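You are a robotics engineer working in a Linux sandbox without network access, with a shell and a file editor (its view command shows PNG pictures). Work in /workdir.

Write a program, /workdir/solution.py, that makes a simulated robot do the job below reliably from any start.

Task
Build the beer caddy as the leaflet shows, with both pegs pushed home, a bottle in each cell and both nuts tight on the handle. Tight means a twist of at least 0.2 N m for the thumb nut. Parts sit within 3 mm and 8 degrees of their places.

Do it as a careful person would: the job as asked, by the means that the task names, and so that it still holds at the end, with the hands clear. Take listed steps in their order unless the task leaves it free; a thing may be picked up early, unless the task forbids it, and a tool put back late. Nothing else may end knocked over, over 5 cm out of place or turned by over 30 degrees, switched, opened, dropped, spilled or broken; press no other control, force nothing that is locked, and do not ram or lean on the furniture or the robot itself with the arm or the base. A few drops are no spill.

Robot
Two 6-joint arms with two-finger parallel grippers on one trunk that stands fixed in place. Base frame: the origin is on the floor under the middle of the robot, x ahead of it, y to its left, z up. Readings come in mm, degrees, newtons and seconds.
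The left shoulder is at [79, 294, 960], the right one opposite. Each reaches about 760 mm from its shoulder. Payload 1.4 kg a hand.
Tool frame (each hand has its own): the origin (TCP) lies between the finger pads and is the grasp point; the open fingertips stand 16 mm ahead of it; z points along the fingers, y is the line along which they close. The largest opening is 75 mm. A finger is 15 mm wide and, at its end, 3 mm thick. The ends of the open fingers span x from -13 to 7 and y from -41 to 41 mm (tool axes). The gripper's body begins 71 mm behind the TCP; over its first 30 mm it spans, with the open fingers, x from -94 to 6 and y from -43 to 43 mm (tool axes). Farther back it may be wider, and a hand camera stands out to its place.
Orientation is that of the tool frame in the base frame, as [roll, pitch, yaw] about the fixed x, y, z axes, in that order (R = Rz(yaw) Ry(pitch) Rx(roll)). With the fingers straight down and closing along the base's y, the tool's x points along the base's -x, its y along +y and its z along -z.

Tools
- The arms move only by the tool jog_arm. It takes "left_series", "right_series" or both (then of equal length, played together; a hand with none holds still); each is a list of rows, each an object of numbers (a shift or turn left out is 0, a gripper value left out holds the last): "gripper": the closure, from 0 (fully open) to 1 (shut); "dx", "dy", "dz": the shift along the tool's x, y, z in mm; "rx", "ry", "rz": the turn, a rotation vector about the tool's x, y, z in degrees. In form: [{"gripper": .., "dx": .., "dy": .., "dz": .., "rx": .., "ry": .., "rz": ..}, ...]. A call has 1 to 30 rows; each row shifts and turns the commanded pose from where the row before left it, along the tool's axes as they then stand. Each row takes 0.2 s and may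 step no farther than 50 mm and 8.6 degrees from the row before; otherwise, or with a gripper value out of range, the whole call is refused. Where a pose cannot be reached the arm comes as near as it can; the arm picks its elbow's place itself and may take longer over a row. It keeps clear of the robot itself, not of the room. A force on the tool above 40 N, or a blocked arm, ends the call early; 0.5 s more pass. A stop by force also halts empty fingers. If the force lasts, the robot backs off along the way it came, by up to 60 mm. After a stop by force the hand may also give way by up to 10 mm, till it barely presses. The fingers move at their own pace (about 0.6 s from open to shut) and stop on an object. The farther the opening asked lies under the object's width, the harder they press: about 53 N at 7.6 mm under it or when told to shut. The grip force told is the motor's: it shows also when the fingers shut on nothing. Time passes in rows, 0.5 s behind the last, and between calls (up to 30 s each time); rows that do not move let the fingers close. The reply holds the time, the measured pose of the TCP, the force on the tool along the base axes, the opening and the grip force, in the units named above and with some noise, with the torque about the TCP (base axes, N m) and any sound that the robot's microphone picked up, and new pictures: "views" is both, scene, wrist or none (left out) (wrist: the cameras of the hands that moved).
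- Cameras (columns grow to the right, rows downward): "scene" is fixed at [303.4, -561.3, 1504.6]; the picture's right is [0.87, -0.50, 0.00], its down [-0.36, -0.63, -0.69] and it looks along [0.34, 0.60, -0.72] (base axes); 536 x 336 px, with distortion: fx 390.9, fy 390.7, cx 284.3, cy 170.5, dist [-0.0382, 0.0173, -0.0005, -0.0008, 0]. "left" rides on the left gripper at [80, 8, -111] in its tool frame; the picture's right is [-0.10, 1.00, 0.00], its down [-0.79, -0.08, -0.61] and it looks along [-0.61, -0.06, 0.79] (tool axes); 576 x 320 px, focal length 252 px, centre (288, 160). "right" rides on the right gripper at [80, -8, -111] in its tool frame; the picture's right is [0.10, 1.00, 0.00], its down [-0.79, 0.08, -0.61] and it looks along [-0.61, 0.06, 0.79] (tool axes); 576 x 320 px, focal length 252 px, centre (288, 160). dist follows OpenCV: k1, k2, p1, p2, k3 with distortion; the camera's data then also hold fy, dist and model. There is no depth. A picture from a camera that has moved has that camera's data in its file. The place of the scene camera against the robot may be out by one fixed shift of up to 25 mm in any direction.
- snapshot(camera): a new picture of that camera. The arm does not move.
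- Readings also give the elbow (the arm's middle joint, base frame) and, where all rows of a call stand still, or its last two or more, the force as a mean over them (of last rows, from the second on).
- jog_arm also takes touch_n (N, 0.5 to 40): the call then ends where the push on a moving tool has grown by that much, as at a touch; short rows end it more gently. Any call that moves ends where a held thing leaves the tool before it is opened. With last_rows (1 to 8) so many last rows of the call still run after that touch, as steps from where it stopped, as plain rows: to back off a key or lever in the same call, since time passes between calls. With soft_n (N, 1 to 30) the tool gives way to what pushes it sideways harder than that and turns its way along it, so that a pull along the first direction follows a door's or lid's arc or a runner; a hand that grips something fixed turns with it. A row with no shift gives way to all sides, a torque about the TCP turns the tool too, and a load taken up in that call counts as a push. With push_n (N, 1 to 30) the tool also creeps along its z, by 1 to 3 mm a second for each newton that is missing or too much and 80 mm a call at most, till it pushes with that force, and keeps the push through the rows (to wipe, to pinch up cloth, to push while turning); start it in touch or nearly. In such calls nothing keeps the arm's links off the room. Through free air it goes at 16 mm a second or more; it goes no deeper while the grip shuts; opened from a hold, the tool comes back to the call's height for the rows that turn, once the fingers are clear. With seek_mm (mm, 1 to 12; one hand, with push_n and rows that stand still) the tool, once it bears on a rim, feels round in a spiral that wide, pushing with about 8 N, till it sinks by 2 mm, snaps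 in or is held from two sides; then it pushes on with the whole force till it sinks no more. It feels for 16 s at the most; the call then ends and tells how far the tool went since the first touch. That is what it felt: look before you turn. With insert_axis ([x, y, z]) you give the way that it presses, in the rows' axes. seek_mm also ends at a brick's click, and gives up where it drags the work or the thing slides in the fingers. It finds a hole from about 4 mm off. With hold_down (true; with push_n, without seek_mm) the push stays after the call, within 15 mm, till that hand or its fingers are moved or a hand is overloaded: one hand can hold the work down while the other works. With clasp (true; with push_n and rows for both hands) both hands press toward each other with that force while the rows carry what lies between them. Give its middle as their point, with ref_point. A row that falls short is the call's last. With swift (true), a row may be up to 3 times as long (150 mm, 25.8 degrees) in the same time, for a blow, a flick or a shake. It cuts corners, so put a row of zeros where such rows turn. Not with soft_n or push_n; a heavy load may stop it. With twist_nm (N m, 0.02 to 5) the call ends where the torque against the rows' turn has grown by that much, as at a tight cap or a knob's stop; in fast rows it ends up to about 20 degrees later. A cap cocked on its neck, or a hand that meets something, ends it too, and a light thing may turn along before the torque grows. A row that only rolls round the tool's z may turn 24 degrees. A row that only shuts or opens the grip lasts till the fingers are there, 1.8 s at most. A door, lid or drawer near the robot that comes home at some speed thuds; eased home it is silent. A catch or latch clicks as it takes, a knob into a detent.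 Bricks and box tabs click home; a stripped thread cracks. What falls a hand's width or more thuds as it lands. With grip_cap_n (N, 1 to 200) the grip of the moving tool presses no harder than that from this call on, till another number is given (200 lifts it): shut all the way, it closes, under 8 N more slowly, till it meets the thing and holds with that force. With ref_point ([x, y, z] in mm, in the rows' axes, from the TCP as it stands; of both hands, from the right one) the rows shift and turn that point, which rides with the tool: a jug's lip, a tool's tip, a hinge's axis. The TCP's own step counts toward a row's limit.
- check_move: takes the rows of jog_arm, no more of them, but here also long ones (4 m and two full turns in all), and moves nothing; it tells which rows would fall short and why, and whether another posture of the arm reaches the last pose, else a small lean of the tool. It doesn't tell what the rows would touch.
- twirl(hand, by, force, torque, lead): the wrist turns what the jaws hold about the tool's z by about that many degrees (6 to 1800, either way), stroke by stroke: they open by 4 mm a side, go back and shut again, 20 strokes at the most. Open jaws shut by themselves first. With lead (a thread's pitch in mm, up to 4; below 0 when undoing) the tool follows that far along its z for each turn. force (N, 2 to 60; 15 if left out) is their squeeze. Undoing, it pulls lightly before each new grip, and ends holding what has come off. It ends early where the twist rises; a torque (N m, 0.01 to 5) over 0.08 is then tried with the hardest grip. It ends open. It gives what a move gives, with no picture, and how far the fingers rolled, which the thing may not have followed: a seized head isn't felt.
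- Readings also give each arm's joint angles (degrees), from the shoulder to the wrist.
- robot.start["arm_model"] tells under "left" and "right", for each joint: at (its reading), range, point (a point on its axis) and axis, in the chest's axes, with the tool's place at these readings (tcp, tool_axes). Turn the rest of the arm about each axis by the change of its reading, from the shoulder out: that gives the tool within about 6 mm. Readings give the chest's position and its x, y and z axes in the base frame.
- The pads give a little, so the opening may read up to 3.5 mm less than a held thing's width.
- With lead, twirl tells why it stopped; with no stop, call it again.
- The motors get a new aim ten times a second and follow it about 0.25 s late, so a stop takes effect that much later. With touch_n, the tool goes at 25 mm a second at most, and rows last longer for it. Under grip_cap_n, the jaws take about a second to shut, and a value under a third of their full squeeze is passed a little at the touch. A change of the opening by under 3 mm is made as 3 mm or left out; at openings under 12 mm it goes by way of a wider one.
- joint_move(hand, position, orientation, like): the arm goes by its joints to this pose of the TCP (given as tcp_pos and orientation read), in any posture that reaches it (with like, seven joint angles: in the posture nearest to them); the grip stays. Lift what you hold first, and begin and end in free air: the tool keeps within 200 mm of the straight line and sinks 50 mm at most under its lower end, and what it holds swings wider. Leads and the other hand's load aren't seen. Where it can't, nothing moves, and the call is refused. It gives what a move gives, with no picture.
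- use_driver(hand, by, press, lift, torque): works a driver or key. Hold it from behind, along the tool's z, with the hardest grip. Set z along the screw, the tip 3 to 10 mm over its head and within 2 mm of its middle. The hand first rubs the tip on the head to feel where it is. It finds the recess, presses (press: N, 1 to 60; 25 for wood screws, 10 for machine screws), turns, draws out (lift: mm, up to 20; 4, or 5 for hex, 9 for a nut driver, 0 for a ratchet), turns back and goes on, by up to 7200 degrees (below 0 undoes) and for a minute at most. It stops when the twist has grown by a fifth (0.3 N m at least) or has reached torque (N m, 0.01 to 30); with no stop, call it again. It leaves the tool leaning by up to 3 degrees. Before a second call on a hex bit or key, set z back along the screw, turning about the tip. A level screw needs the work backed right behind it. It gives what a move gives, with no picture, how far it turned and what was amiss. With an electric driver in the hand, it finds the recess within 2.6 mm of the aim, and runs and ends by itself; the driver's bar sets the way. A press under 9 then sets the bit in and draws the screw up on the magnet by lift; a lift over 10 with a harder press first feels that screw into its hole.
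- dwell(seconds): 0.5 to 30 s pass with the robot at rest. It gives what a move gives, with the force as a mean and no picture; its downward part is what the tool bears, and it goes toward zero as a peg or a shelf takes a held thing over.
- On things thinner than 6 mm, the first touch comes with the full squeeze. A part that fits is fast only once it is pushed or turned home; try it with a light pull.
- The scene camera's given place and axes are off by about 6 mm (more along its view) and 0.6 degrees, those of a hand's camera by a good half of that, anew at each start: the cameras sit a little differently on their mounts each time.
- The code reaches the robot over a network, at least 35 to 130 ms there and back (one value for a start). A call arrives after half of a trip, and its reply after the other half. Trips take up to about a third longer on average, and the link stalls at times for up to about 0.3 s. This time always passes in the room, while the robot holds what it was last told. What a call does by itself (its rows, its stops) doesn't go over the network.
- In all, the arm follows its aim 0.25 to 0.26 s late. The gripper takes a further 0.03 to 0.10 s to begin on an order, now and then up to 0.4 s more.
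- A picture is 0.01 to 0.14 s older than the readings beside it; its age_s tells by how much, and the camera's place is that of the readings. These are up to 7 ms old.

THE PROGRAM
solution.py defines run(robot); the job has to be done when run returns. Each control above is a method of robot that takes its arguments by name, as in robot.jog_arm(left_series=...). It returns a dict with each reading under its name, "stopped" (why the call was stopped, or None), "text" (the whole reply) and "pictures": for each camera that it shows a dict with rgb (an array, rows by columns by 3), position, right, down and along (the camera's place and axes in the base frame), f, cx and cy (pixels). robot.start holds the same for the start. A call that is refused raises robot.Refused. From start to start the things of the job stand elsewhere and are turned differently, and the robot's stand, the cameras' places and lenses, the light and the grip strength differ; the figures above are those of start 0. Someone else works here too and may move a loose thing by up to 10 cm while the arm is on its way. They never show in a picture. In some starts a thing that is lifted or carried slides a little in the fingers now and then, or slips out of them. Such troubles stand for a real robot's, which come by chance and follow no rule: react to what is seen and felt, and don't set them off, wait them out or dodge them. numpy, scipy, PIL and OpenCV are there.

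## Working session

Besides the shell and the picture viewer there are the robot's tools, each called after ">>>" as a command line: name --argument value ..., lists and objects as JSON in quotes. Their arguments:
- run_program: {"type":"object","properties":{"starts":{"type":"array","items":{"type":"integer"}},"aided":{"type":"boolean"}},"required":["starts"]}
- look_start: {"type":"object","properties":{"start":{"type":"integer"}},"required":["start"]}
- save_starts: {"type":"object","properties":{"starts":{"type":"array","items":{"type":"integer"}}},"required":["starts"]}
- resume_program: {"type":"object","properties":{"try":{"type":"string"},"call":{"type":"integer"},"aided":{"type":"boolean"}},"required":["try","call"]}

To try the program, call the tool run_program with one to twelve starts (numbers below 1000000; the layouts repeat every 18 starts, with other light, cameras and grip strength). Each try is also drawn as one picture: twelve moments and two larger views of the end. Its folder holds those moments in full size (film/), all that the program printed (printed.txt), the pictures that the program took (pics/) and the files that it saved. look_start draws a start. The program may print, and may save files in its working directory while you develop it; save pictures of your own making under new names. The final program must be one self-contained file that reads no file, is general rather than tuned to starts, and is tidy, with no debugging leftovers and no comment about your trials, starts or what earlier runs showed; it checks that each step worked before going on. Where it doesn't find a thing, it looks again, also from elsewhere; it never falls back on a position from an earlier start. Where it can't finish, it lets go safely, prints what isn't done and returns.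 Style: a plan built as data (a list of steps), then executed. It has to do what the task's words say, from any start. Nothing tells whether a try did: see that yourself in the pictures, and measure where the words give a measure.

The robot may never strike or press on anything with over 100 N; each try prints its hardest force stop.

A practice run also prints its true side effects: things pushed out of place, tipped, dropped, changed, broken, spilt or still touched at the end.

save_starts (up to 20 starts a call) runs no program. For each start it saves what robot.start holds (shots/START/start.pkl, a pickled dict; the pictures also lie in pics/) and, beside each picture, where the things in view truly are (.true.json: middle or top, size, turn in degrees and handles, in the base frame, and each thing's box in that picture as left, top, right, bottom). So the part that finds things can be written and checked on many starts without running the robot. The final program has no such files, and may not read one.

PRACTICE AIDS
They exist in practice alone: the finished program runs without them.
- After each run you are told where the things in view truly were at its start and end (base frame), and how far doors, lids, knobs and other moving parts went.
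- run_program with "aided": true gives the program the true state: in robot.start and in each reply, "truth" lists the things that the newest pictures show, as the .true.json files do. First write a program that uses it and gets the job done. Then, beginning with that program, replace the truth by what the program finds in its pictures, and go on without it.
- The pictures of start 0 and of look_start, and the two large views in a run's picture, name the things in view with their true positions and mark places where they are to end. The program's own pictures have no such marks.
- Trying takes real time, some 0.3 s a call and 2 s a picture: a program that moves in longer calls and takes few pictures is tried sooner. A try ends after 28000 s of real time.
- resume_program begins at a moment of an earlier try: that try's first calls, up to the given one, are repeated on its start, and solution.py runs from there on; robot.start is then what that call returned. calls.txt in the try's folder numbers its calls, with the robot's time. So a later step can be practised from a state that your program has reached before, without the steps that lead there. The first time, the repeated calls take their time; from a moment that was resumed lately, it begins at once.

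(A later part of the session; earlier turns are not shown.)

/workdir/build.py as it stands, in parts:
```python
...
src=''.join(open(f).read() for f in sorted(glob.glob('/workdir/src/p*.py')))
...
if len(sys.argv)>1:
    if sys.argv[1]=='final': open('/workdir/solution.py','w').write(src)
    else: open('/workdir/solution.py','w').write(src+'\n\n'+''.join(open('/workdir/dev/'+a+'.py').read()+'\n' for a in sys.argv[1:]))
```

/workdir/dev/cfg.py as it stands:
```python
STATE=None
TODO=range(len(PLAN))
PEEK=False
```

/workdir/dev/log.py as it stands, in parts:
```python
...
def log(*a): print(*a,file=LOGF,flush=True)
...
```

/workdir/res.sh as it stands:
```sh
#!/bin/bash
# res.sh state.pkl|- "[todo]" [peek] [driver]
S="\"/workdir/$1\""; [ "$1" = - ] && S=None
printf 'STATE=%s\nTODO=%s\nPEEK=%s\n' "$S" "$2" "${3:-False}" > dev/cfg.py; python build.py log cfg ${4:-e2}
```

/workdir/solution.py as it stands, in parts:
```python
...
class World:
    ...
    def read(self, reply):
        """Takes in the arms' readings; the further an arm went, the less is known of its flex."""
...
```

```bash
cd /workdir && cat src/pa_fitting.py src/pb_finishing.py src/pc_plan.py
```

```text
# ---------------------------------------------------------------- leading parts into their seats

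# How a part is led in. It goes corner first: lead is that corner. profile has rows of (mm still to go,
# dip of the x side, dip of the y side, yaw), from where it is let go back to where it sets out;
# gates are where it may catch on a rim; force (N) is the last push that it gets.
Course = namedtuple("Course", "lead profile gates force", defaults=[0.5])
COURSES = {
    "end board": Course((6, 40, 0), [(0, 0, 0, 0), (8, 0, 0, 0), (17, 6, 3, 0), (40, 6, 3, 0)], (20,)),
    "peg": Course((26, 0, 0), [(0, 0, 0, 0), (58, 0, 0, 0)], (38, 18), 2.0),
    "slat": Course((64.5, 4, 0), [(0, 0, 0, 0), (70, 0, 0, 0), (79, 1.5, 7, 0), (104, 1.5, 7, 0)], (84,)),
    "notched divider": Course((59.5, 3, 0), [(0, 0, 0, 0), (1, 0, 0, 0), (6, 1.2, 7, 0), (14, 1.2, 7, 0),
                                             (66, 1.2, 0, 0), (76, 1.2, 0, 16), (100, 1.2, 0, 16)], (80, 8)),
    "forked divider": Course((0, 3, 32), [(23, 0, 5.5, 0), (69, 0, 5.5, 0), (80, 0, 5.5, 28), (100, 0, 5.5, 46)], (64, 32)),
    "bottle": Course((27, 0, 0), [(0, 0, 0, 0), (54, 0, 0, 0), (62, 3, 0, 0), (92, 3, 0, 0)], (72, 64)),
    "handle": Course((66, 0, 0), [(0, 0, 0, 0), (14, 0, 0, 0), (23, 2.5, 0, 0), (52, 2.5, 0, 0)], (32, 26)),
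    "nut": Course((0, 0, 0), [(9, 0, 0, 0), (36, 0, 0, 0)], (16,)),
}
MATTERS = {"peg": [1, 1, 2.5, 1, 1, 0.5], "nut": [1, 1, 1, 0.3, 0.3, 0], "bottle": [0.6, 0.6, 0.6, 0.6, 0.6, 0]}
LEEWAY = {"peg": 2.2, "nut": 15, "bottle": 2.8}  # mm by which these may be off their places once they are let go
# How these may shift and turn in their seats, along the floor's axes.
PLAY = {"peg": [0.3, 0.3, 0.3, 8, 0.7, 0.5], "notched divider": [0.3, 0.3, 0.3, 0.3, 3, 0.3], "bottle": spread(1, tilt=0.3)}
SOFT, EFFORT = 6, 2
WOBBLE = np.array([0.15, 0.15, 0.03, 0.15, 0.5, 0.1])  # of a board in its mortise, along its own axes


class Way:
    """The poses, in the floor's frame, through which a part goes to its seat."""

    def __init__(self, seat, pose, signs=(1, 1, 1)):
        self.seat, self.home, self.signs, self.course = seat, pose, np.array(signs), COURSES[seat.kind]
        self.lead = np.array(self.course.lead) * [*signs[:2], 1]
        self.levels, *self.angles = np.array(self.course.profile, float).T
        self.start, self.end = self.levels[-1], self.levels[0]
        self.strays = np.zeros((2, 3))  # how far the rim at each gate stands off its place

    def pose(self, togo, shift=np.zeros(3), swing=0.0):
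        dip_x, dip_y, yaw = self.signs * [np.interp(togo, self.levels, column) for column in self.angles]
        dipped = frame(self.lead, rot("z", swing) @ rot("y", dip_x) @ rot("x", -dip_y)) @ frame(-self.lead)
        stray = self.strays[sum(togo < gate - 4.5 for gate in self.course.gates[:-1])]
        return shifted(self.home @ flat(0, 0, 0, yaw) @ dipped, shift + stray - togo * self.seat.way)

    def togo(self, pose):
        return float((apply(self.home, self.lead) - apply(pose, self.lead)) @ self.seat.way)

    def feeling(self, levels, effort):
        """Steps of (mm to go, shift, swing, force) through these levels that feel round, the wider the more effort."""
        sides, force = ring(1, 8) @ np.linalg.svd(self.seat.way[None])[2][1:], (1 + 0.3 * effort) * self.seat.way
        steps = [(level, 0.6 * effort * side, 0.4 * effort * np.sin(0.3 * turn), force + 0.25 * effort * side)
                 for turn, level in enumerate(levels, 1) for side in [sides[turn % 8]]]
        return steps + [(levels[-1], np.zeros(3), 0, force)]


class Fitter(Bench):
    """Brings parts to the caddy and fits them."""

    def on_floor(self, thing):
        return inv(self.world.pose(self.floor)) @ self.world.pose(thing)

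    def tool_to(self, thing, pose):
        """The tool's pose that has a held thing at a pose in the floor's frame."""
        return self.world.pose(self.floor) @ pose @ inv(thing.pose)

    def touched(self, mm=0.7):
        """Allows that a touch has shifted the caddy and rocked its boards."""
        for floor in self.world.all("floor"):
            unsettle(self.world, floor, mm)
        for board in self.world.all("end board"):
            if board.seat:
                self.world.loosen(board, WOBBLE * min(mm / 0.7, 1), self.world.pose(board))

    def aim_at_studs(self, way):
        """Leads a way to the tips of the studs as they stand, since the boards may lean."""
        tips = [apply(board.pose, (0, 0, 237)) for board in self.world.all("end board")]
        tips.sort(key=lambda tip: norm(tip - apply(way.home, way.lead)))
        way.strays = np.array([(x - np.copysign(66, x), y, 0) for x, y, _ in tips])

    def best_way(self, hand, thing, seat):
        """Of the like ways in which a held thing may go in, the one that leaves the arm most room."""
        world, room = self.world, gripper_room(self.world, hand, seat.kind)
        if is_started(seat, self.on_floor(thing)):
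            home = min(alike(seat.kind, seat.pose), key=lambda pose: norm(difference(pose, self.on_floor(thing))[1]))
        else:
            home = on_caddy(room, world.pose(self.floor), seat, inv(thing.pose), 1.0).pose
        if home is None:
            raise NoWay(f"the {hand} hand can't bring the {seat.kind} to its place as it holds it")

        def cost(way):
            joints = [world.joints_to(hand, self.tool_to(thing, way.pose(togo))) for togo in way.levels]
            return sum(4 / max(joint_room(q) + 2, 0.1) + 6 / max(room.clearance(q) + 2, 0.1) for q in joints)

        return min((Way(seat, home, signs) for signs in itertools.product((1, -1), repeat=3)), key=cost)

    def doubt_of(self, thing, point):
        """How far off (mm) a thing may stand from where it is thought to be on the caddy; also what counts in that."""
        weights = np.array([1, 1, 0.6, 0.3, 0.3, 0.8]) * MATTERS.get(thing.kind, 1)
        return np.sqrt(np.diag(self.world.doubt(thing, self.floor, point)) @ weights ** 2 / 3), weights

    def watch(self, hand, thing, way):
        """Looks until it is known closely how a held thing stands to the caddy; gives the hand that sees it best."""
        world, eye = self.world, hand
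        tools = [self.tool_to(thing, way.pose(togo)) for togo in (way.seat.entry, way.end)]
        others = [world.joints[hand]] + [world.joints_to(hand, tool) for tool in tools + [backed(tools[-1])]]
        self.look(hand, [thing])
        for _ in range(4):
            point = apply(world.pose(thing), way.lead)
            doubt, weights = self.doubt_of(thing, point)
            if doubt < 0.3:
                break
            eye = other(hand)
            views = Outlook(world, eye, others=others).on_pair(thing, members(world, self.floor), point, weights)
            self.view_from(eye, views, [thing])
        return eye

    def lead_to(self, hand, thing, way, togo, free=True):
        """Moves a held thing along its way, without force."""
        levels = np.linspace(way.togo(self.on_floor(thing)), togo, 5)[1:]
        self.arms.line(hand, *(self.tool_to(thing, way.pose(level)) for level in levels), mm=6, free=free)

    def press(self, hand, thing, way, steps):
        """Leads a held thing through steps of (mm to go, shift, swing, force); gives how far it has yet to go."""
        world, turn = self.world, self.world.pose(self.floor)[:3, :3]
        point = thing.pose[:3, 3]
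        joints = [world.joints_to(hand, self.tool_to(thing, way.pose(*step[:3]))) for step in steps]
        self.arms.send({hand: self.arms.steer(hand, joints, [(point, turn @ step[3]) for step in steps])[0]})
        return way.togo(self.on_floor(thing))

    def review(self, hand, thing, eye):
        """Looks at a held thing after it has touched the caddy; gives it in the floor's frame."""
        self.touched()
        self.world.loosen(thing, SLID, self.arms.tool(hand))
        self.look(eye, [thing])
        return self.on_floor(thing)

    def lead_in(self, hand, thing, way, eye):
        """Advances a held thing, feeling round wherever it catches; tells whether it got to its place."""
        seat, still = way.seat, np.zeros(3)
        togo, stride, effort = way.togo(self.on_floor(thing)), 4.0, 0
        while effort < 6 and togo > way.end + 2:
            goal = max([togo - stride, way.end - 1.5] + [gate - 4 for gate in way.course.gates if gate < togo - 1])
            if effort == 0:
                levels = np.linspace(togo, goal, int((togo - goal) / 3) + 3)[1:]
                steps = [(level, still, 0, 0.5 * seat.way) for level in levels]
            else:
                goal = togo - 2
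                steps = way.feeling([goal] * 20, effort)
            before, togo = togo, self.press(hand, thing, way, steps + steps[-1:])
            if effort and (thing.kind == "peg" or effort % 3 == 0):  # a peg that catches shoves the caddy along
                togo = way.togo(self.review(hand, thing, eye))
            went = before - togo > max(0.5 * (before - goal), 2 if effort else 0)
            stride, effort = min(2 * stride, 20) if went and togo < goal + 2.5 else 4.0, 0 if went else effort + 1
        if togo < way.end + 3:  # it may have dropped in while it was still dipped
            self.press(hand, thing, way, [(way.end - 0.5, still, 0, way.course.force * seat.way)] * 3)
        return togo < way.end + 3

    def line_up(self, hand, thing, way, eye):
        """Brings a held thing to just before its seat, by eye."""
        for gap in (8, 3):
            self.lead_to(hand, thing, way, way.seat.entry + gap)
            self.look(eye, [thing])
            if thing.kind in ("handle", "nut"):
                self.aim_at_studs(way)
        self.arms.settle(hand, self.tool_to(thing, way.pose(way.seat.entry + 2)), 0.8)

    def fit(self, hand, thing, seat):
        """Carries a held thing to its seat and leads it in; gives the way that it went."""
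        way = self.best_way(hand, thing, seat)
        if not is_started(seat, self.on_floor(thing)):
            tools = [self.tool_to(thing, way.pose(togo)) for togo in (way.start, seat.entry, way.end)]
            self.reach(hand, tools + [backed(tools[-1])])
        thing.berth = self.floor, way.home, seat
        for _ in range(3):
            self.world.loosen(thing, SLID, self.arms.tool(hand))
            eye = self.watch(hand, thing, way)
            if not is_started(seat, self.on_floor(thing)):
                self.line_up(hand, thing, way, eye)
            done = self.lead_in(hand, thing, way, eye)
            pose = self.review(hand, thing, eye)
            if done and way.togo(pose) < way.end + 4 or is_lodged(seat, pose):
                return way
            if not done:
                self.back_out(hand)
        raise Changed(f"the {thing.kind} does not go into its place")

    def push_home(self, move):
        """Pinches a lodged peg and works it in by feel, a little farther than it can go; a soft grip lets it find its line."""
        hand, peg, way = move.hand, move.thing, Way(move.thing.seat, move.thing.seat.pose)
        self.grasp(move)
        togo, peg.berth = way.togo(peg.pose), (self.floor, peg.pose, peg.seat)
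        self.world.attach(peg, self.world.tool[hand])
        peg.seat = None
        self.arms.grip(hand, 0, grip_cap_n=SOFT)
        self.press(hand, peg, way, way.feeling(np.linspace(togo, -5, 29), EFFORT))
        self.leave(hand, peg, way)
        self.touched(3.0)

    def back_out(self, hand):
        """Draws a held thing out of its seat, if it is in it; a lodged peg is left there, since the caddy would follow it."""
        thing = self.world.held(hand)
        seat = thing and thing.berth[2]
        for _ in range(3):
            if not seat or not is_started(wider := seat._replace(entry=seat.entry + 14), self.on_floor(thing)):
                return
            way = self.best_way(hand, thing, wider)
            if is_lodged(seat, self.on_floor(thing)):
                return self.leave(hand, thing, Way(seat, seat.pose))
            self.lead_to(hand, thing, way, way.start, free=False)
            self.review(hand, thing, hand)

    def leave(self, hand, thing, way):
        """Opens the fingers on a thing that is at its seat."""
        poses = {"peg": way.pose(max(way.togo(self.on_floor(thing)), 0)), "nut": way.pose(way.end)}
        self.world.put(thing, self.floor, poses.get(thing.kind, way.home), spread(0.3))
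        thing.seat = way.seat
        self.release(hand, thing.kind)

    def centre(self, hand, bottle, way):
        """Lifts a bottle that stands between the open fingers over to the middle of its cell, if it is off it.

        Only while a bottle stands free does its cap tell where its foot is."""
        world, arms = self.world, self.arms
        for _ in range(3):
            world.loosen(bottle, 1.5 * ON_BENCH)
            for eye in HANDS:
                self.look(eye, [bottle])
            log('   centre',bottle.pose[:3,3]-way.home[:3,3])
            if norm((bottle.pose - way.home)[:2, 3]) < 1.9:
                return
            world.attach(bottle, world.tool[hand])
            bottle.seat = None
            arms.grip(hand, 0)
            arms.settle(hand, self.tool_to(bottle, way.pose(3)), 0.5, 4)
            self.lead_to(hand, bottle, way, -1, free=False)
            self.leave(hand, bottle, way)

    def sits(self, thing, seat, within=None):
        """Looks until it has seen where a part on the caddy lies; tells whether that is so near to its seat.

        Each further round of looks starts afresh, from better viewpoints and with more doubt."""
        within, middle = within or LEEWAY.get(thing.kind, 2.5), thing.shape.corners.mean(0) * UP
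        play, found = PLAY.get(thing.kind, spread(0.3, z=0.3, tilt=0.7, yaw=0.3)), []
        for doubt in (0, within / 2, within / 2 + 8):
            self.world.put(thing, self.floor, short_of(seat, doubt) if doubt else thing.pose,
                           play + (doubt or 0.5 + within / 5) * np.abs([*seat.way, 0, 0, 0]))
            scores = [(0, 1e-6)]
            for eye in HANDS:
                scores.append(self.look(self.face(thing, eye) if doubt else eye, [thing]).get(thing, (0, 0)))
            agreements, outline = np.array(scores).T
            agreement = np.average(agreements, weights=outline)
            log('   sits',thing.kind,np.array(scores[1:]).ravel(),apply(thing.pose, middle) - apply(seat.pose, middle),difference(seat.pose,thing.pose)[1])
            if outline.sum() > 8 and agreement > 0.48:
                rolled = thing.kind == "peg" and tilt_of(thing.pose) > 7
                if norm(apply(thing.pose, middle) - apply(seat.pose, middle)) < within and not rolled:
                    return True
                found.append((agreement, thing.pose))
        pose = max(found, key=lambda entry: entry[0])[1] if found else None
        if pose is None and outline.sum() > 15 and agreement < 0.25:
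            self.lose(thing)
        elif thing.kind == "peg":  # one that has crept out and rolled is hard to make out, and a push does it no harm
            self.world.put(thing, self.floor, short_of(seat, left_to_go(seat, pose) if found else 5),
                           spread(0.2) + 1.5 * np.abs([*seat.way, 0, 0, 0]))
            return False
        elif found:  # the fingers will square it as they shut
            thing.pose = frame(pose[:3, 3], seat.pose[:3, :3]) if is_started(seat, pose) else pose
            return False
        raise Changed(f"the {thing.kind} is not seen at its place")

    def free_hands(self, kept=None):
        """Sets down what the hands hold, except a part of the kind to be kept."""
        for thing in filter(None, map(self.world.held, HANDS)):
            if thing.kind != kept:
                self.park(thing)

    def prepare(self, seats):
        """Gives a move for a part for the first of the seats, or for the one that sits badly in it.

        Loose things are put out of its way, and the caddy is moved if need be."""
        world, seat = self.world, seats[0]
        for _ in range(12):
            self.find(seat.kind)
            site, misfits = world.pose(self.floor), list(filter(None, [occupant(world, seat)]))
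            things = misfits or stock(world, seat.kind)
            if not things:
                raise Trouble(f"the {seat.kind} is lost")
            moves = moves_to(world, seat, site, things, ignore=misfits)
            if moves and not moves[0].take.blockers + moves[0].give.blockers:
                return moves[0]
            uses = moves_to(world, seat, site, [None], ignore=things)
            if moves:
                tools = moves[0].take.tools + moves[0].give.tools
                blockers = moves[0].take.blockers + moves[0].give.blockers
                self.park(blockers[0], arm_space(world, moves[0].hand, seat.kind, tools))
            elif uses and is_loose(things[0]):
                things.sort(key=lambda thing: norm(world.pose(thing)[:2, 3] - arm_base(uses[0].hand)[:2]))
                self.park(max(things, key=lambda thing: within_grasp(world, thing)), uses=uses)
            elif not self.move_caddy(seats):
                break
        raise NoWay(f"no way was found to bring the {seat.kind} to its place")

    def bring(self, seats):
        """Fits the part that a hand holds to the first of the seats, or else fetches one for it."""
        world = self.world
        if not any(map(world.held, HANDS)):
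            move = self.prepare(seats)
            if lodger(world, seats[0]):
                self.push_home(move)
                return self.arms.withdraw(move.hand)
            self.take(move)
        hand = next(hand for hand in HANDS if world.held(hand))
        thing = world.held(hand)
        way = self.fit(hand, thing, seats[0])
        self.leave(hand, thing, way)
        if thing.kind == "bottle":
            self.centre(hand, thing, way)
        self.arms.withdraw(hand)

    def add(self, seats):
        """Fits a part to the first of the seats, unless one sits there as it should."""
        world, seat = self.world, seats[0]
        thing = occupant(world, seat)
        if thing and self.sits(thing, seat):
            return
        past = lodger(world, seat) and left_to_go(seat, thing.pose) < 14  # so it is through its board already
        if seat.through and not past and not any(map(world.held, HANDS)):
            self.add([seat.through, *seats])
        self.free_hands(None if thing else seat.kind)
        self.bring(seats)
        if not self.sits(occupant(world, seat), seat):
            raise Changed(f"the {seat.kind} sits badly")


# ---------------------------------------------------------------- the nuts, and coping with mishaps

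TIGHT = 0.2  # N m; a nut counts as tight once the twists read on it exceed this by as much again in all


class Builder(Fitter):
    """Adds the steps that are more than fitting one part."""

    def turn_nut(self, hand, nut, tools):
        """Leads the shut hand through the poses of a stroke, a few at a time; yields the twist (N m) each time.

        It shows both in the torque reading and in how far the soft wrist trails. The pads soon roll
        off a tight nut, so a stroke begins with single poses and ends once they have."""
        world, arms = self.world, self.arms
        down = apply(inv(tools[0]), world.pose(nut)[:3, 3]), -1.5 * UP
        for part in np.split(tools, [1, 2, 3, *range(4, len(tools) - 1, 3)])[1:]:
            if not holds("nut", world.opening[hand]):
                return
            joints = [world.joints_to(hand, tool) for tool in [*part, part[-1]]]
            try:
                arms.send({hand: arms.steer(hand, joints, [down] * len(joints))[0]})
            except Stopped:
                return
            trailing = STIFFNESS[5] * (difference(part[-1], arms.tool(hand))[1][2] - 0.6)
            log('      twist %.2f %.2f'%(trailing,arms.reply[hand + "_ft_torque"][2]),arms.force(hand),difference(part[-1], arms.tool(hand))[0],world.opening[hand])
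            yield (trailing + arms.reply[hand + "_ft_torque"][2]) / 2

    def tighten(self, seats):
        """Turns a nut down its stud, stroke by stroke, until it is tight on the handle."""
        world, arms, nut = self.world, self.arms, occupant(self.world, seats[0])
        stroke, opening = stroke_round(world, nut), HANDLING["nut"].width + HANDLING["nut"].play
        if stroke is None:
            self.move_caddy(seats)
            raise Changed("no hand could turn the nut")
        hand, grip, turns = stroke
        hole = world.all("handle")[0].pose @ inv(HANDLE_SEAT.pose)
        hole = min((apply(hole, seat.pose[:3, 3]) for seat in NUT_SEATS), key=lambda place: norm(place - nut.pose[:3, 3]))
        world.put(nut, self.floor, flat(*hole[:2], nut.pose[2, 3]), spread(0.3, z=1.0, tilt=0.5))
        log('stroke',hand,tilt_of(grip),turns)

        def tools(step=7.2):
            return [flat(*world.pose(nut)[:3, 3], turn) @ grip for turn in np.arange(turns[0], turns[-1] - 1, -step)]

        self.reach(hand, [backed(tools()[0], 25)] + tools(30), opening)
        surplus = 0.0
        for count in range(60):
            for mm in (15, 0)[count > 0:]:
                world.loosen(nut, [0, 0, 0.5, 0, 0, 0])
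                self.look(hand, [nut])
                arms.settle(hand, backed(tools()[0], mm), 1.5, 2)
            log('   nut',self.on_floor(nut)[:3,3],difference(tools(10)[0], arms.tool(hand))[0])
            arms.grip(hand, 0)
            for twist in self.turn_nut(hand, nut, tools()):
                surplus += max(twist - TIGHT, 0)
                if surplus > TIGHT:
                    break
            arms.grip(hand, opening)
            self.touched(0.3)
            if surplus > TIGHT:
                arms.withdraw(hand)
                if self.sits(nut, seats[0], 3.0):
                    return
                raise Changed("the nut has seized above the handle")
            reached = np.argmin([norm(difference(tool, arms.tool(hand))[1]) for tool in tools(8)])
            arms.follow(hand, [world.joints_to(hand, tool) for tool in tools(8)[reached::-1]], free=False)
        raise Trouble("the nut does not get tight")

    def recover(self, kind=None):
        """After a mishap: draws the hands back, looks afresh and sets down what is not of the kind needed next."""
        for hand in HANDS:
            self.check_grip(hand)
            self.back_out(hand)
        self.touched(2.0)
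        for hand in HANDS:
            self.arms.withdraw(hand)
            self.look(hand)
            if any(floor.misses for floor in self.world.all("floor")):
                self.rest(hand)
        self.free_hands(kind)

    def carry_out(self, step, seats):
        """Does a step, trying again after each mishap and accepting less and less room; tells whether it is done."""
        self.world.margin = 4.0
        for attempt in range(12):
            try:
                if attempt:
                    self.recover(seats[0].kind if attempt % 3 else None)
                step.action(self, seats)
                return True
            except Exception as trouble:  # whatever it was, the hands must not be left in the work
                print(f"{step.title}: {trouble}")
                self.world.margin = max(self.world.margin - (1.0 if isinstance(trouble, NoWay) else 0.3), 1.0)
        return False

    def clear_hands(self):
        """Sets down what is still held and takes both hands away from the work."""
        for hand in HANDS:
            for action in (self.recover, functools.partial(self.rest, hand)):
                    action()


# ---------------------------------------------------------------- the plan

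# A step: its title, what does it, and the seats that it serves; the action also gets the seats of the later steps.
Step = namedtuple("Step", "title action seats")
PLAN = [
    Step("slide the floor to where each arm gets at one end", Builder.move_caddy, []),
    *(Step("stand an end board in the floor", Builder.add, [seat]) for seat in BOARD_SEATS),
    *(Step("push a peg home", Builder.add, [seat]) for seat in PEG_SEATS),
    Step("slide the caddy close before the robot", Builder.move_caddy, []),
    *(Step("slide a slat into the grooves", Builder.add, [seat]) for seat in SLAT_SEATS),
    Step("stand the notched divider in its slot", Builder.add, [NOTCHED_SEAT]),
    Step("cross it with the forked divider", Builder.add, [FORKED_SEAT]),
    *(Step("make sure that a peg has stayed home", Builder.add, [seat]) for seat in PEG_SEATS),
    *(Step("put a bottle into a cell", Builder.add, [seat]) for seat in BOTTLE_SEATS),
    Step("lay the handle over the studs", Builder.add, [HANDLE_SEAT]),
    *(Step("set a nut on its stud", Builder.add, [seat]) for seat in NUT_SEATS),
    *(Step("screw a nut tight", Builder.tighten, [seat]) for seat in NUT_SEATS),
    Step("make sure that the first nut is still tight", Builder.tighten, NUT_SEATS[:1]),
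    *(Step("make sure that a peg is still home", Builder.add, [seat]) for seat in PEG_SEATS),
]


def seats_from(number):
    return [seat for step in PLAN[number:] for seat in step.seats]


def run(robot):
    builder = Builder(robot)
    for number, step in enumerate(PLAN):
        if not builder.carry_out(step, seats_from(number)):
            print("Not done: " + "; ".join(step.title for step in PLAN[number:]))
            break
    builder.clear_hands()
```

```bash
cd /workdir && python - <<'E'
s=open('build.py').read()
s=s.replace("open('/workdir/solution.py','w').write(src)\n    else","open('/workdir/solution.py','w').write(''.join(l for l in src.splitlines(True) if not l.strip().startswith('log(')))\n    else")
open('build.py','w').write(s)
E
cat build.py; cat dev/log.py | head -80; cat dev/e2.py; ./res.sh - "range(len(PLAN))"; python -c "import ast;ast.parse(open('solution.py').read())"
```

```text
import glob,sys
src=''.join(open(f).read() for f in sorted(glob.glob('/workdir/src/p*.py')))
open('/workdir/core.py','w').write(src)
if len(sys.argv)>1:
    if sys.argv[1]=='final': open('/workdir/solution.py','w').write(''.join(l for l in src.splitlines(True) if not l.strip().startswith('log(')))
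    else: open('/workdir/solution.py','w').write(src+'\n\n'+''.join(open('/workdir/dev/'+a+'.py').read()+'\n' for a in sys.argv[1:]))
import pickle,time,sys,os,traceback
np.set_printoptions(precision=2,suppress=True,linewidth=200)
LOGF=open('log.txt','w')
def log(*a): print(*a,file=LOGF,flush=True)
class Proxy:
    def __init__(s,r,n=0): s.r=r; s.n=n; s.start=r.start; s.Refused=r.Refused; s.t=r.start.get('time',0); s.last={}
    def __getattr__(s,k):
        f=getattr(s.r,k)
        def g(**kw):
            out=f(**kw); s.n+=1; s.t=out.get('time',s.t); s.last=out
            if out.get('stopped'): log('   STOP',s.n,out['stopped'].split(';')[0],*[(h[0],out[h+'_gripper_width'],out[h+'_finger_force'],out[h+'_tcp_pos'],out[h+'_ft_force'],out[h+'_ft_torque']) for h in HANDS if h in out['stopped']])
            for l in out['text'].split('\n'):
                if l.strip() and l.split(':')[0] not in out and k!='snapshot': log('   TEXT',s.n,l[:300])
            for key in out:
                if not re.match(r'(left|right)_|chest|time|text|taken|stopped|pictures|(left|right) joints allow',key): log('   NOTE',s.n,key,out[key])
            return out
        return g
def _draw(w,hand,view,s=1.5):
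    things,bodies=w.bodies(hand)
    E=Edges(view,w.pose(w.camera[hand]),bodies,list(range(len(things))))
    im=cv2.resize(view.rgb[:,:,::-1].copy(),None,fx=s,fy=s,interpolation=cv2.INTER_CUBIC)
    if len(E.pixel):
        E.measure(3); ch=np.arange(len(E.pixel)); wt=E.nearest(ch,ch*0.,0.9)[1]
        for p,x in zip(E.pixel,wt):
            cv2.circle(im,tuple(np.round(((p+0.5)*s-0.5)*8).astype(int)),7,(0,0,255) if x<0.3 else (0,255,0),-1,cv2.LINE_AA,3)
    return np.ascontiguousarray(im[::-1,::-1])
CALLS=[]
def _dump(o,f):
    import pickle
    class P(pickle.Pickler):
        def persistent_id(s,x):
            if isinstance(x,Shape): return ('S',[k for k,v in SHAPES.items() if v is x][0])
            if isinstance(x,Proxy): return ('R',)
            if isinstance(x,type) and globals().get(x.__name__) is x and x.__module__==Thing.__module__: return ('C',x.__name__)
    with open(f,'wb') as h: P(h).dump(o)
def _load(f,robot=None):
    class U(pickle.Unpickler):
        def persistent_load(s,p): return SHAPES[p[1]] if p[0]=='S' else robot if p[0]=='R' else globals()[p[1]]
    return U(open(f,'rb')).load()
def save(b,name=''):
    r=b.arms.robot; b.arms.reply={k:v for k,v in b.arms.reply.items() if k!='pictures'}
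    _dump((b,r.n),f's{r.n:04d}.pkl'); log(f'== state {r.n} t={r.t} {name}')
def _wrap(cls,name,show):
    f=getattr(cls,name)
    def g(s,*a,**k):
        r=(s.arms if hasattr(s,'arms') else s).robot; log(f'[{r.n} {r.t:.0f}s] {name}',show(*a,**k)); return f(s,*a,**k)
    setattr(cls,name,g)
_look=Bench.look
def look(s,hand,watched=(),view=None):
    view=view or s.arms.picture(hand); r=s.arms.robot; t=time.process_time()
    _dump((s.world,hand,view.rgb,view.f,list(watched)),f'w{r.n:04d}.pkl') if not os.path.exists(f'w{r.n:04d}.pkl') and not (len(watched) and watched[0].kind=='nut' and watched[0].seat) else 0
    sc=_look(s,hand,watched,view)
    log(f'   look {r.n} {hand} {time.process_time()-t:.1f}s',' '.join(f'{t.kind[:6]}:{a:.2f}/{o:.0f}' for t,(a,o) in sc.items() if o>4 and (a<0.6 or t in watched or t.parent in s.world.tool.values())),'| missing',*[m.members[-1][0] for m in missing(s.world)])
    cv2.imwrite(f'o{r.n:04d}.jpg',_draw(s.world,hand,view),[1,88]); return sc
Bench.look=look
_send=Arms.send
def send(s,aims,opening=None,**o):
    before=dict(s.world.joints); out=_send(s,aims,opening,**o)
    CALLS.append(dict(n=s.robot.n,aims=aims,before=before,after=dict(s.world.joints),opening=opening,held={h:getattr(s.world.held(h),'kind',None) for h in HANDS},reply={k:v for k,v in s.reply.items() if k not in('pictures','text')}))
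    return out
Arms.send=send
_follow=Arms.follow
def follow(s,hand,way,opening=None,free=True):
    _follow(s,hand,way,opening,free); CALLS[-1].update(way=list(way),free=free,hand=hand)
    d,t=difference(tool_at(hand,way[-1]),tool_at(hand,s.world.joints[hand]))
    if norm(d)>3.5 or norm(t)>1: log(f'      move {s.robot.n} {hand} rows {len(way)} err',d.round(1),t.round(1),'F',s.force(hand),'w',s.world.opening[hand])
Arms.follow=follow
_wrap(Bench,'grasp',lambda m:(m.hand,m.thing.kind,m.take.pose[:3,3].round(),round(m.cost,1)))
_wrap(Bench,'set_down',lambda m:(m.give.pose[:3,3].round(),round(yaw_of(m.give.pose))))
_wrap(Bench,'slide',lambda m:(m.give.pose[-1][:3,3].round(),round(yaw_of(m.give.pose[-1]))))
_wrap(Bench,'rest',lambda h:h)
def finish(b):
    pickle.dump(CALLS,open('calls.pkl','wb')); save(b,'end')
    for t in b.world.things:
        P=b.world.pose(t); log(t.kind,P[:3,3].round(1),round(yaw_of(P),1),round(tilt_of(P),1))
_wrap(Fitter,'fit',lambda h,t,s:(h,s.kind))
_wrap(Fitter,'push_home',lambda m:(m.hand,m.thing.pose[:3,3]))
_wrap(Fitter,'leave',lambda h,t,w:(h,t.kind))
def rel(s,thing,way):
    P=s.on_floor(thing); togo=way.togo(P); Q=way.pose(togo); d=apply(P,way.lead)-apply(Q,way.lead); t=difference(Q,P)[1]
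def run(robot):
    t=time.time()
    if STATE:
        b,n=_load(STATE,None); b.arms.robot=Proxy(robot,n); b.world.read(robot.start); b.arms.reply=robot.start
    else: b=Builder(Proxy(robot))
    try:
        for i in TODO:
            if isinstance(i,str): exec(i); continue
            if not b.carry_out(PLAN[i],seats_from(i)): print('GAVE UP at',i); break
        if i==len(PLAN)-1 or not STATE: b.clear_hands()
    except Exception as e: log(traceback.format_exc()); print('CRASH',repr(e))
    finish(b); print('real %.0f cpu %.0f'%(time.time()-t,time.process_time()))
```

>>> run_program --starts '[37,45,60,46,47,48]'

```text
start 37: the program ran to its end; ended at 2167 s after 1372 calls; force stops 0; side effects: none; picture: runs/043_start37/film.png
truly, at the start (base frame, mm): caddy floor middle [647.0, 84.0, 752.0], turned -75.0 degrees; end board middle [645.0, 372.0, 862.0], turned -90.0 degrees; locking peg middle [511.0, -90.0, 749.0], turned -111.0 degrees; side slat middle [410.0, 320.0, 780.0], turned -90.0 degrees; end board middle [645.0, 308.0, 862.0], turned 90.0 degrees; locking peg middle [449.0, 14.0, 749.0], turned -89.0 degrees; side slat middle [462.0, 320.0, 780.0], turned -90.0 degrees; notched divider middle [465.0, -205.0, 780.0], turned 0.0 degrees; forked divider middle [514.0, 320.0, 776.0], turned -90.0 degrees; handle bar middle [501.0, 106.0, 748.0], turned -89.0 degrees; stubby bottle middle [689.0, -102.0, 824.0], turned -46.0 degrees; stubby bottle middle [594.0, -101.0, 824.0], turned 37.0 degrees; stubby bottle middle [405.0, -110.0, 824.0], turned 89.0 degrees; stubby bottle middle [600.0, -209.0, 824.0], turned -105.0 degrees; thumb nut middle [447.0, 204.0, 747.0], turned -86.0 degrees; thumb nut middle [371.0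, 63.0, 747.0], turned -31.0 degrees
truly, at the end (base frame, mm): caddy floor middle [442.0, 84.0, 752.0], turned -67.0 degrees; end board middle [416.0, 144.0, 862.0], turned -67.0 degrees; locking peg middle [476.0, 6.0, 754.0], turned 17.0 degrees; side slat middle [383.0, 58.0, 800.0], turned -67.0 degrees; end board middle [468.0, 24.0, 863.0], turned 113.0 degrees; locking peg middle [408.0, 162.0, 754.0], turned 17.0 degrees; notched divider middle [441.0, 83.0, 792.0], turned 23.0 degrees; handle bar middle [442.0, 84.0, 957.0], turned -66.0 degrees; stubby bottle middle [457.0, 125.0, 848.0], turned -12.0 degrees; stubby bottle middle [400.0, 98.0, 848.0], turned 57.0 degrees; stubby bottle middle [484.0, 69.0, 848.0], turned 77.0 degrees; stubby bottle middle [425.0, 41.0, 848.0], turned -126.0 degrees; thumb nut middle [468.0, 24.0, 972.0], turned -86.0 degrees; thumb nut middle [416.0, 144.0, 972.0], turned -114.0 degrees; white hose middle [435.0, -396.0, 744.0]; hose plug middle [407.0, -527.0, 748.0], turned 3.0 degrees
0: stopped in row 7 (right hand): the held thing left the tool
real 2434 cpu 207

start 45: the program ran to its end; ended at 1752 s after 783 calls; force stops 0; side effects: none; picture: runs/043_start45/film.png
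truly, at the start (base frame, mm): caddy floor middle [655.0, -10.0, 752.0], turned -113.0 degrees; end board middle [645.0, 322.0, 862.0], turned -90.0 degrees; locking peg middle [504.0, -74.0, 749.0], turned -61.0 degrees; side slat middle [410.0, 270.0, 780.0], turned -90.0 degrees; end board middle [645.0, 258.0, 862.0], turned 90.0 degrees; locking peg middle [532.0, -203.0, 749.0], turned -111.0 degrees; side slat middle [462.0, 270.0, 780.0], turned -90.0 degrees; notched divider middle [465.0, -255.0, 780.0], turned 0.0 degrees; forked divider middle [514.0, 270.0, 776.0], turned -90.0 degrees; handle bar middle [507.0, 90.0, 748.0], turned 85.0 degrees; stubby bottle middle [618.0, -190.0, 824.0], turned -4.0 degrees; stubby bottle middle [777.0, -252.0, 824.0], turned 40.0 degrees; stubby bottle middle [375.0, -42.0, 824.0], turned 143.0 degrees; stubby bottle middle [663.0, -285.0, 824.0], turned -135.0 degrees; thumb nut middle [444.0, 112.0, 747.0], turned 65.0 degrees; thumb nut middle [373.0, -122.0, 747.0], turned -117.0 degrees
truly, at the end (base frame, mm): caddy floor middle [577.0, -21.0, 752.0], turned -92.0 degrees; end board middle [645.0, 322.0, 862.0], turned -90.0 degrees; locking peg middle [432.0, -171.0, 749.0], turned -24.0 degrees; side slat middle [410.0, 270.0, 780.0], turned -90.0 degrees; end board middle [713.0, 465.0, 858.0], turned 106.0 degrees; locking peg middle [532.0, -203.0, 749.0], turned -111.0 degrees; side slat middle [462.0, 270.0, 780.0], turned -90.0 degrees; notched divider middle [465.0, -255.0, 780.0], turned 0.0 degrees; forked divider middle [514.0, 270.0, 776.0], turned -90.0 degrees; handle bar middle [507.0, 436.0, 748.0], turned -171.0 degrees; stubby bottle middle [618.0, -190.0, 824.0], turned -4.0 degrees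; stubby bottle middle [777.0, -252.0, 824.0], turned 40.0 degrees; stubby bottle middle [695.0, 176.0, 824.0], turned -172.0 degrees; stubby bottle middle [663.0, -285.0, 824.0], turned -135.0 degrees; thumb nut middle [569.0, 389.0, 747.0], turned 104.0 degrees; thumb nut middle [373.0, -122.0, 747.0], turned -117.0 degrees
0: the peg has been moved
0: the peg has been moved
0: the peg has been moved
1: the end board has been moved
1: 'NoneType' object is not subscriptable
1: the end board does not go into its place
1: the end board does not go into its place
1: the end board does not go into its place
1: the end board does not go into its place
1: the end board does not go into its place
1: the end board does not go into its place
1: the end board does not go into its place
1: the end board has been moved
1: the end board has been moved
1: the end board has been moved
GAVE UP at 1
real 1924 cpu 322

start 60: the program ran to its end; ended at 2588 s after 1550 calls; force stops 0; side effects: none; picture: runs/043_start60/film.png
truly, at the start (base frame, mm): caddy floor middle [599.0, -48.0, 752.0], turned -91.0 degrees; end board middle [645.0, 272.0, 862.0], turned -90.0 degrees; locking peg middle [546.0, -201.0, 749.0], turned -105.0 degrees; side slat middle [410.0, 220.0, 780.0], turned -90.0 degrees; end board middle [645.0, 208.0, 862.0], turned 90.0 degrees; locking peg middle [485.0, -221.0, 749.0], turned -67.0 degrees; side slat middle [462.0, 220.0, 780.0], turned -90.0 degrees; notched divider middle [465.0, -305.0, 780.0], turned 0.0 degrees; forked divider middle [514.0, 220.0, 776.0], turned -90.0 degrees; handle bar middle [471.0, 22.0, 748.0], turned 102.0 degrees; stubby bottle middle [710.0, -188.0, 824.0], turned 90.0 degrees; stubby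 bottle middle [736.0, -71.0, 824.0], turned 11.0 degrees; stubby bottle middle [627.0, -282.0, 824.0], turned 27.0 degrees; stubby bottle middle [405.0, -195.0, 824.0], turned 124.0 degrees; thumb nut middle [484.0, -396.0, 747.0], turned 67.0 degrees; thumb nut middle [446.0, -105.0, 747.0], turned 68.0 degrees
truly, at the end (base frame, mm): caddy floor middle [436.0, 7.0, 752.0], turned -64.0 degrees; end board middle [407.0, 66.0, 862.0], turned -64.0 degrees; locking peg middle [473.0, -68.0, 754.0], turned -66.0 degrees; end board middle [465.0, -52.0, 862.0], turned 116.0 degrees; locking peg middle [399.0, 83.0, 754.0], turned -88.0 degrees; side slat middle [378.0, -21.0, 800.0], turned -64.0 degrees; notched divider middle [436.0, 7.0, 792.0], turned 26.0 degrees; handle bar middle [436.0, 8.0, 957.0], turned 115.0 degrees; stubby bottle middle [422.0, -36.0, 848.0], turned 58.0 degrees; stubby bottle middle [394.0, 23.0, 848.0], turned 36.0 degrees; stubby bottle middle [453.0, 49.0, 848.0], turned 122.0 degrees; stubby bottle middle [479.0, -8.0, 848.0], turned 135.0 degrees; thumb nut middle [407.0, 66.0, 972.0], turned 73.0 degrees; thumb nut middle [465.0, -52.0, 972.0], turned 41.0 degrees; white hose middle [435.0, -496.0, 744.0]; red hose middle [540.0, -496.0, 744.0]
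9: the forked divider does not go into its place
14: stopped in row 1 (right hand): the held thing left the tool
23: the peg sits badly
real 2934 cpu 234

start 46: the program ran to its end; ended at 391 s after 246 calls; force stops 0; side effects: cd peg0 is still touched; picture: runs/043_start46/film.png
truly, at the start (base frame, mm): caddy floor middle [468.0, 171.0, 752.0], turned 75.0 degrees; end board middle [495.0, 422.0, 862.0], turned -90.0 degrees; locking peg middle [355.0, -23.0, 749.0], turned -89.0 degrees; side slat middle [260.0, 370.0, 780.0], turned -90.0 degrees; end board middle [495.0, 358.0, 862.0], turned 90.0 degrees; locking peg middle [296.0, -62.0, 749.0], turned -77.0 degrees; side slat middle [312.0, 370.0, 780.0], turned -90.0 degrees; notched divider middle [315.0, -155.0, 780.0], turned 0.0 degrees; forked divider middle [364.0, 370.0, 776.0], turned -90.0 degrees; handle bar middle [294.0, 199.0, 748.0], turned -69.0 degrees; stubby bottle middle [566.0, -8.0, 824.0], turned -113.0 degrees; stubby bottle middle [568.0, -161.0, 824.0], turned 109.0 degrees; stubby bottle middle [433.0, -64.0, 824.0], turned 134.0 degrees; stubby bottle middle [263.0, 56.0, 824.0], turned 158.0 degrees; thumb nut middle [332.0, -207.0, 747.0], turned 75.0 degrees; thumb nut middle [243.0, -119.0, 747.0], turned 136.0 degrees
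truly, at the end (base frame, mm): caddy floor middle [473.0, 142.0, 752.0], turned 93.0 degrees; end board middle [469.0, 208.0, 862.0], turned -87.0 degrees; locking peg middle [476.0, 521.0, 791.0], turned 15.0 degrees; side slat middle [260.0, 370.0, 780.0], turned -90.0 degrees; end board middle [477.0, 76.0, 863.0], turned 93.0 degrees; locking peg middle [478.0, 58.0, 754.0], turned 103.0 degrees; side slat middle [312.0, 370.0, 780.0], turned -90.0 degrees; notched divider middle [315.0, -155.0, 780.0], turned 0.0 degrees; forked divider middle [364.0, 370.0, 776.0], turned -90.0 degrees; handle bar middle [294.0, 199.0, 748.0], turned -69.0 degrees; stubby bottle middle [606.0, 3.0, 824.0], turned -112.0 degrees; stubby bottle middle [568.0, -161.0, 824.0], turned 109.0 degrees; stubby bottle middle [605.0, 360.0, 824.0], turned 178.0 degrees; stubby bottle middle [263.0, 56.0, 824.0], turned 158.0 degrees; thumb nut middle [332.0, -207.0, 747.0], turned 75.0 degrees; thumb nut middle [243.0, -119.0, 747.0], turned 136.0 degrees
4: the left hand can't bring the peg to its place as it holds it
4: the left hand can't bring the peg to its place as it holds it
4: the left hand can't bring the peg to its place as it holds it
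4: there is no place to which the peg can be moved
4: the left hand can't bring the peg to its place as it holds it
4: the left hand can't bring the peg to its place as it holds it
4: there is no place to which the peg can be moved
4: the left hand can't bring the peg to its place as it holds it
4: the left hand can't bring the peg to its place as it holds it
4: there is no place to which the peg can be moved
4: the left hand can't bring the peg to its place as it holds it
4: the left hand can't bring the peg to its place as it holds it
GAVE UP at 4
real 445 cpu 70

start 47: the program ran to its end; ended at 1951 s after 1251 calls; force stops 0; side effects: none; picture: runs/043_start47/film.png
truly, at the start (base frame, mm): caddy floor middle [602.0, -29.0, 752.0], turned -108.0 degrees; end board middle [595.0, 322.0, 862.0], turned -90.0 degrees; locking peg middle [350.0, -71.0, 749.0], turned -84.0 degrees; side slat middle [360.0, 270.0, 780.0], turned -90.0 degrees; end board middle [595.0, 258.0, 862.0], turned 90.0 degrees; locking peg middle [410.0, -203.0, 749.0], turned -109.0 degrees; side slat middle [412.0, 270.0, 780.0], turned -90.0 degrees; notched divider middle [415.0, -255.0, 780.0], turned 0.0 degrees; forked divider middle [464.0, 270.0, 776.0], turned -90.0 degrees; handle bar middle [457.0, 146.0, 748.0], turned 175.0 degrees; stubby bottle middle [621.0, -197.0, 824.0], turned 109.0 degrees; stubby bottle middle [795.0, -269.0, 824.0], turned -3.0 degrees; stubby bottle middle [369.0, 20.0, 824.0], turned 155.0 degrees; stubby bottle middle [586.0, -294.0, 824.0], turned 169.0 degrees; thumb nut middle [355.0, -185.0, 747.0], turned 44.0 degrees; thumb nut middle [458.0, 25.0, 747.0], turned -24.0 degrees
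truly, at the end (base frame, mm): caddy floor middle [384.0, 9.0, 752.0], turned -62.0 degrees; end board middle [353.0, 67.0, 863.0], turned -62.0 degrees; locking peg middle [344.0, 85.0, 754.0], turned -161.0 degrees; side slat middle [441.0, 39.0, 800.0], turned -62.0 degrees; end board middle [414.0, -49.0, 862.0], turned 118.0 degrees; locking peg middle [423.0, -65.0, 754.0], turned 107.0 degrees; side slat middle [326.0, -21.0, 800.0], turned -62.0 degrees; notched divider middle [383.0, 9.0, 792.0], turned 28.0 degrees; handle bar middle [383.0, 9.0, 957.0], turned 119.0 degrees; stubby bottle middle [398.0, 51.0, 848.0], turned -179.0 degrees; stubby bottle middle [340.0, 21.0, 848.0], turned 69.0 degrees; stubby bottle middle [426.0, -4.0, 848.0], turned 131.0 degrees; stubby bottle middle [369.0, -35.0, 848.0], turned 152.0 degrees; thumb nut middle [414.0, -49.0, 972.0], turned 30.0 degrees; thumb nut middle [353.0, 67.0, 972.0], turned -60.0 degrees; white hose middle [385.0, -446.0, 744.0]
4: the peg is not where it was
real 2246 cpu 165

start 48: the program ran to its end; ended at 2168 s after 1364 calls; force stops 0; side effects: none; picture: runs/043_start48/film.png
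truly, at the start (base frame, mm): caddy floor middle [576.0, 173.0, 752.0], turned 92.0 degrees; end board middle [545.0, 422.0, 862.0], turned -90.0 degrees; locking peg middle [455.0, 37.0, 749.0], turned -77.0 degrees; side slat middle [310.0, 370.0, 780.0], turned -90.0 degrees; end board middle [545.0, 358.0, 862.0], turned 90.0 degrees; locking peg middle [368.0, -100.0, 749.0], turned -121.0 degrees; side slat middle [362.0, 370.0, 780.0], turned -90.0 degrees; notched divider middle [365.0, -155.0, 780.0], turned 0.0 degrees; forked divider middle [414.0, 370.0, 776.0], turned -90.0 degrees; handle bar middle [296.0, 200.0, 748.0], turned -114.0 degrees; stubby bottle middle [406.0, 175.0, 824.0], turned 148.0 degrees; stubby bottle middle [560.0, -175.0, 824.0], turned 98.0 degrees; stubby bottle middle [384.0, -205.0, 824.0], turned 106.0 degrees; stubby bottle middle [537.0, -47.0, 824.0], turned -121.0 degrees; thumb nut middle [316.0, 2.0, 747.0], turned 7.0 degrees; thumb nut middle [406.0, 85.0, 747.0], turned 21.0 degrees
truly, at the end (base frame, mm): caddy floor middle [375.0, 17.0, 752.0], turned 115.0 degrees; end board middle [348.0, 76.0, 863.0], turned -66.0 degrees; locking peg middle [339.0, 94.0, 754.0], turned -161.0 degrees; side slat middle [433.0, 43.0, 800.0], turned 114.0 degrees; end board middle [402.0, -43.0, 862.0], turned 115.0 degrees; locking peg middle [410.0, -60.0, 754.0], turned -162.0 degrees; side slat middle [316.0, -10.0, 800.0], turned 114.0 degrees; notched divider middle [374.0, 17.0, 792.0], turned 25.0 degrees; forked divider middle [375.0, 16.0, 796.0], turned 117.0 degrees; handle bar middle [374.0, 17.0, 957.0], turned -65.0 degrees; stubby bottle middle [358.0, -24.0, 848.0], turned 133.0 degrees; stubby bottle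 middle [417.0, 3.0, 848.0], turned 47.0 degrees; stubby bottle middle [389.0, 59.0, 848.0], turned 175.0 degrees; stubby bottle middle [333.0, 32.0, 848.0], turned -97.0 degrees; thumb nut middle [402.0, -43.0, 972.0], turned -37.0 degrees; thumb nut middle [348.0, 76.0, 972.0], turned -33.0 degrees
11: the peg sits badly
real 2423 cpu 203
```

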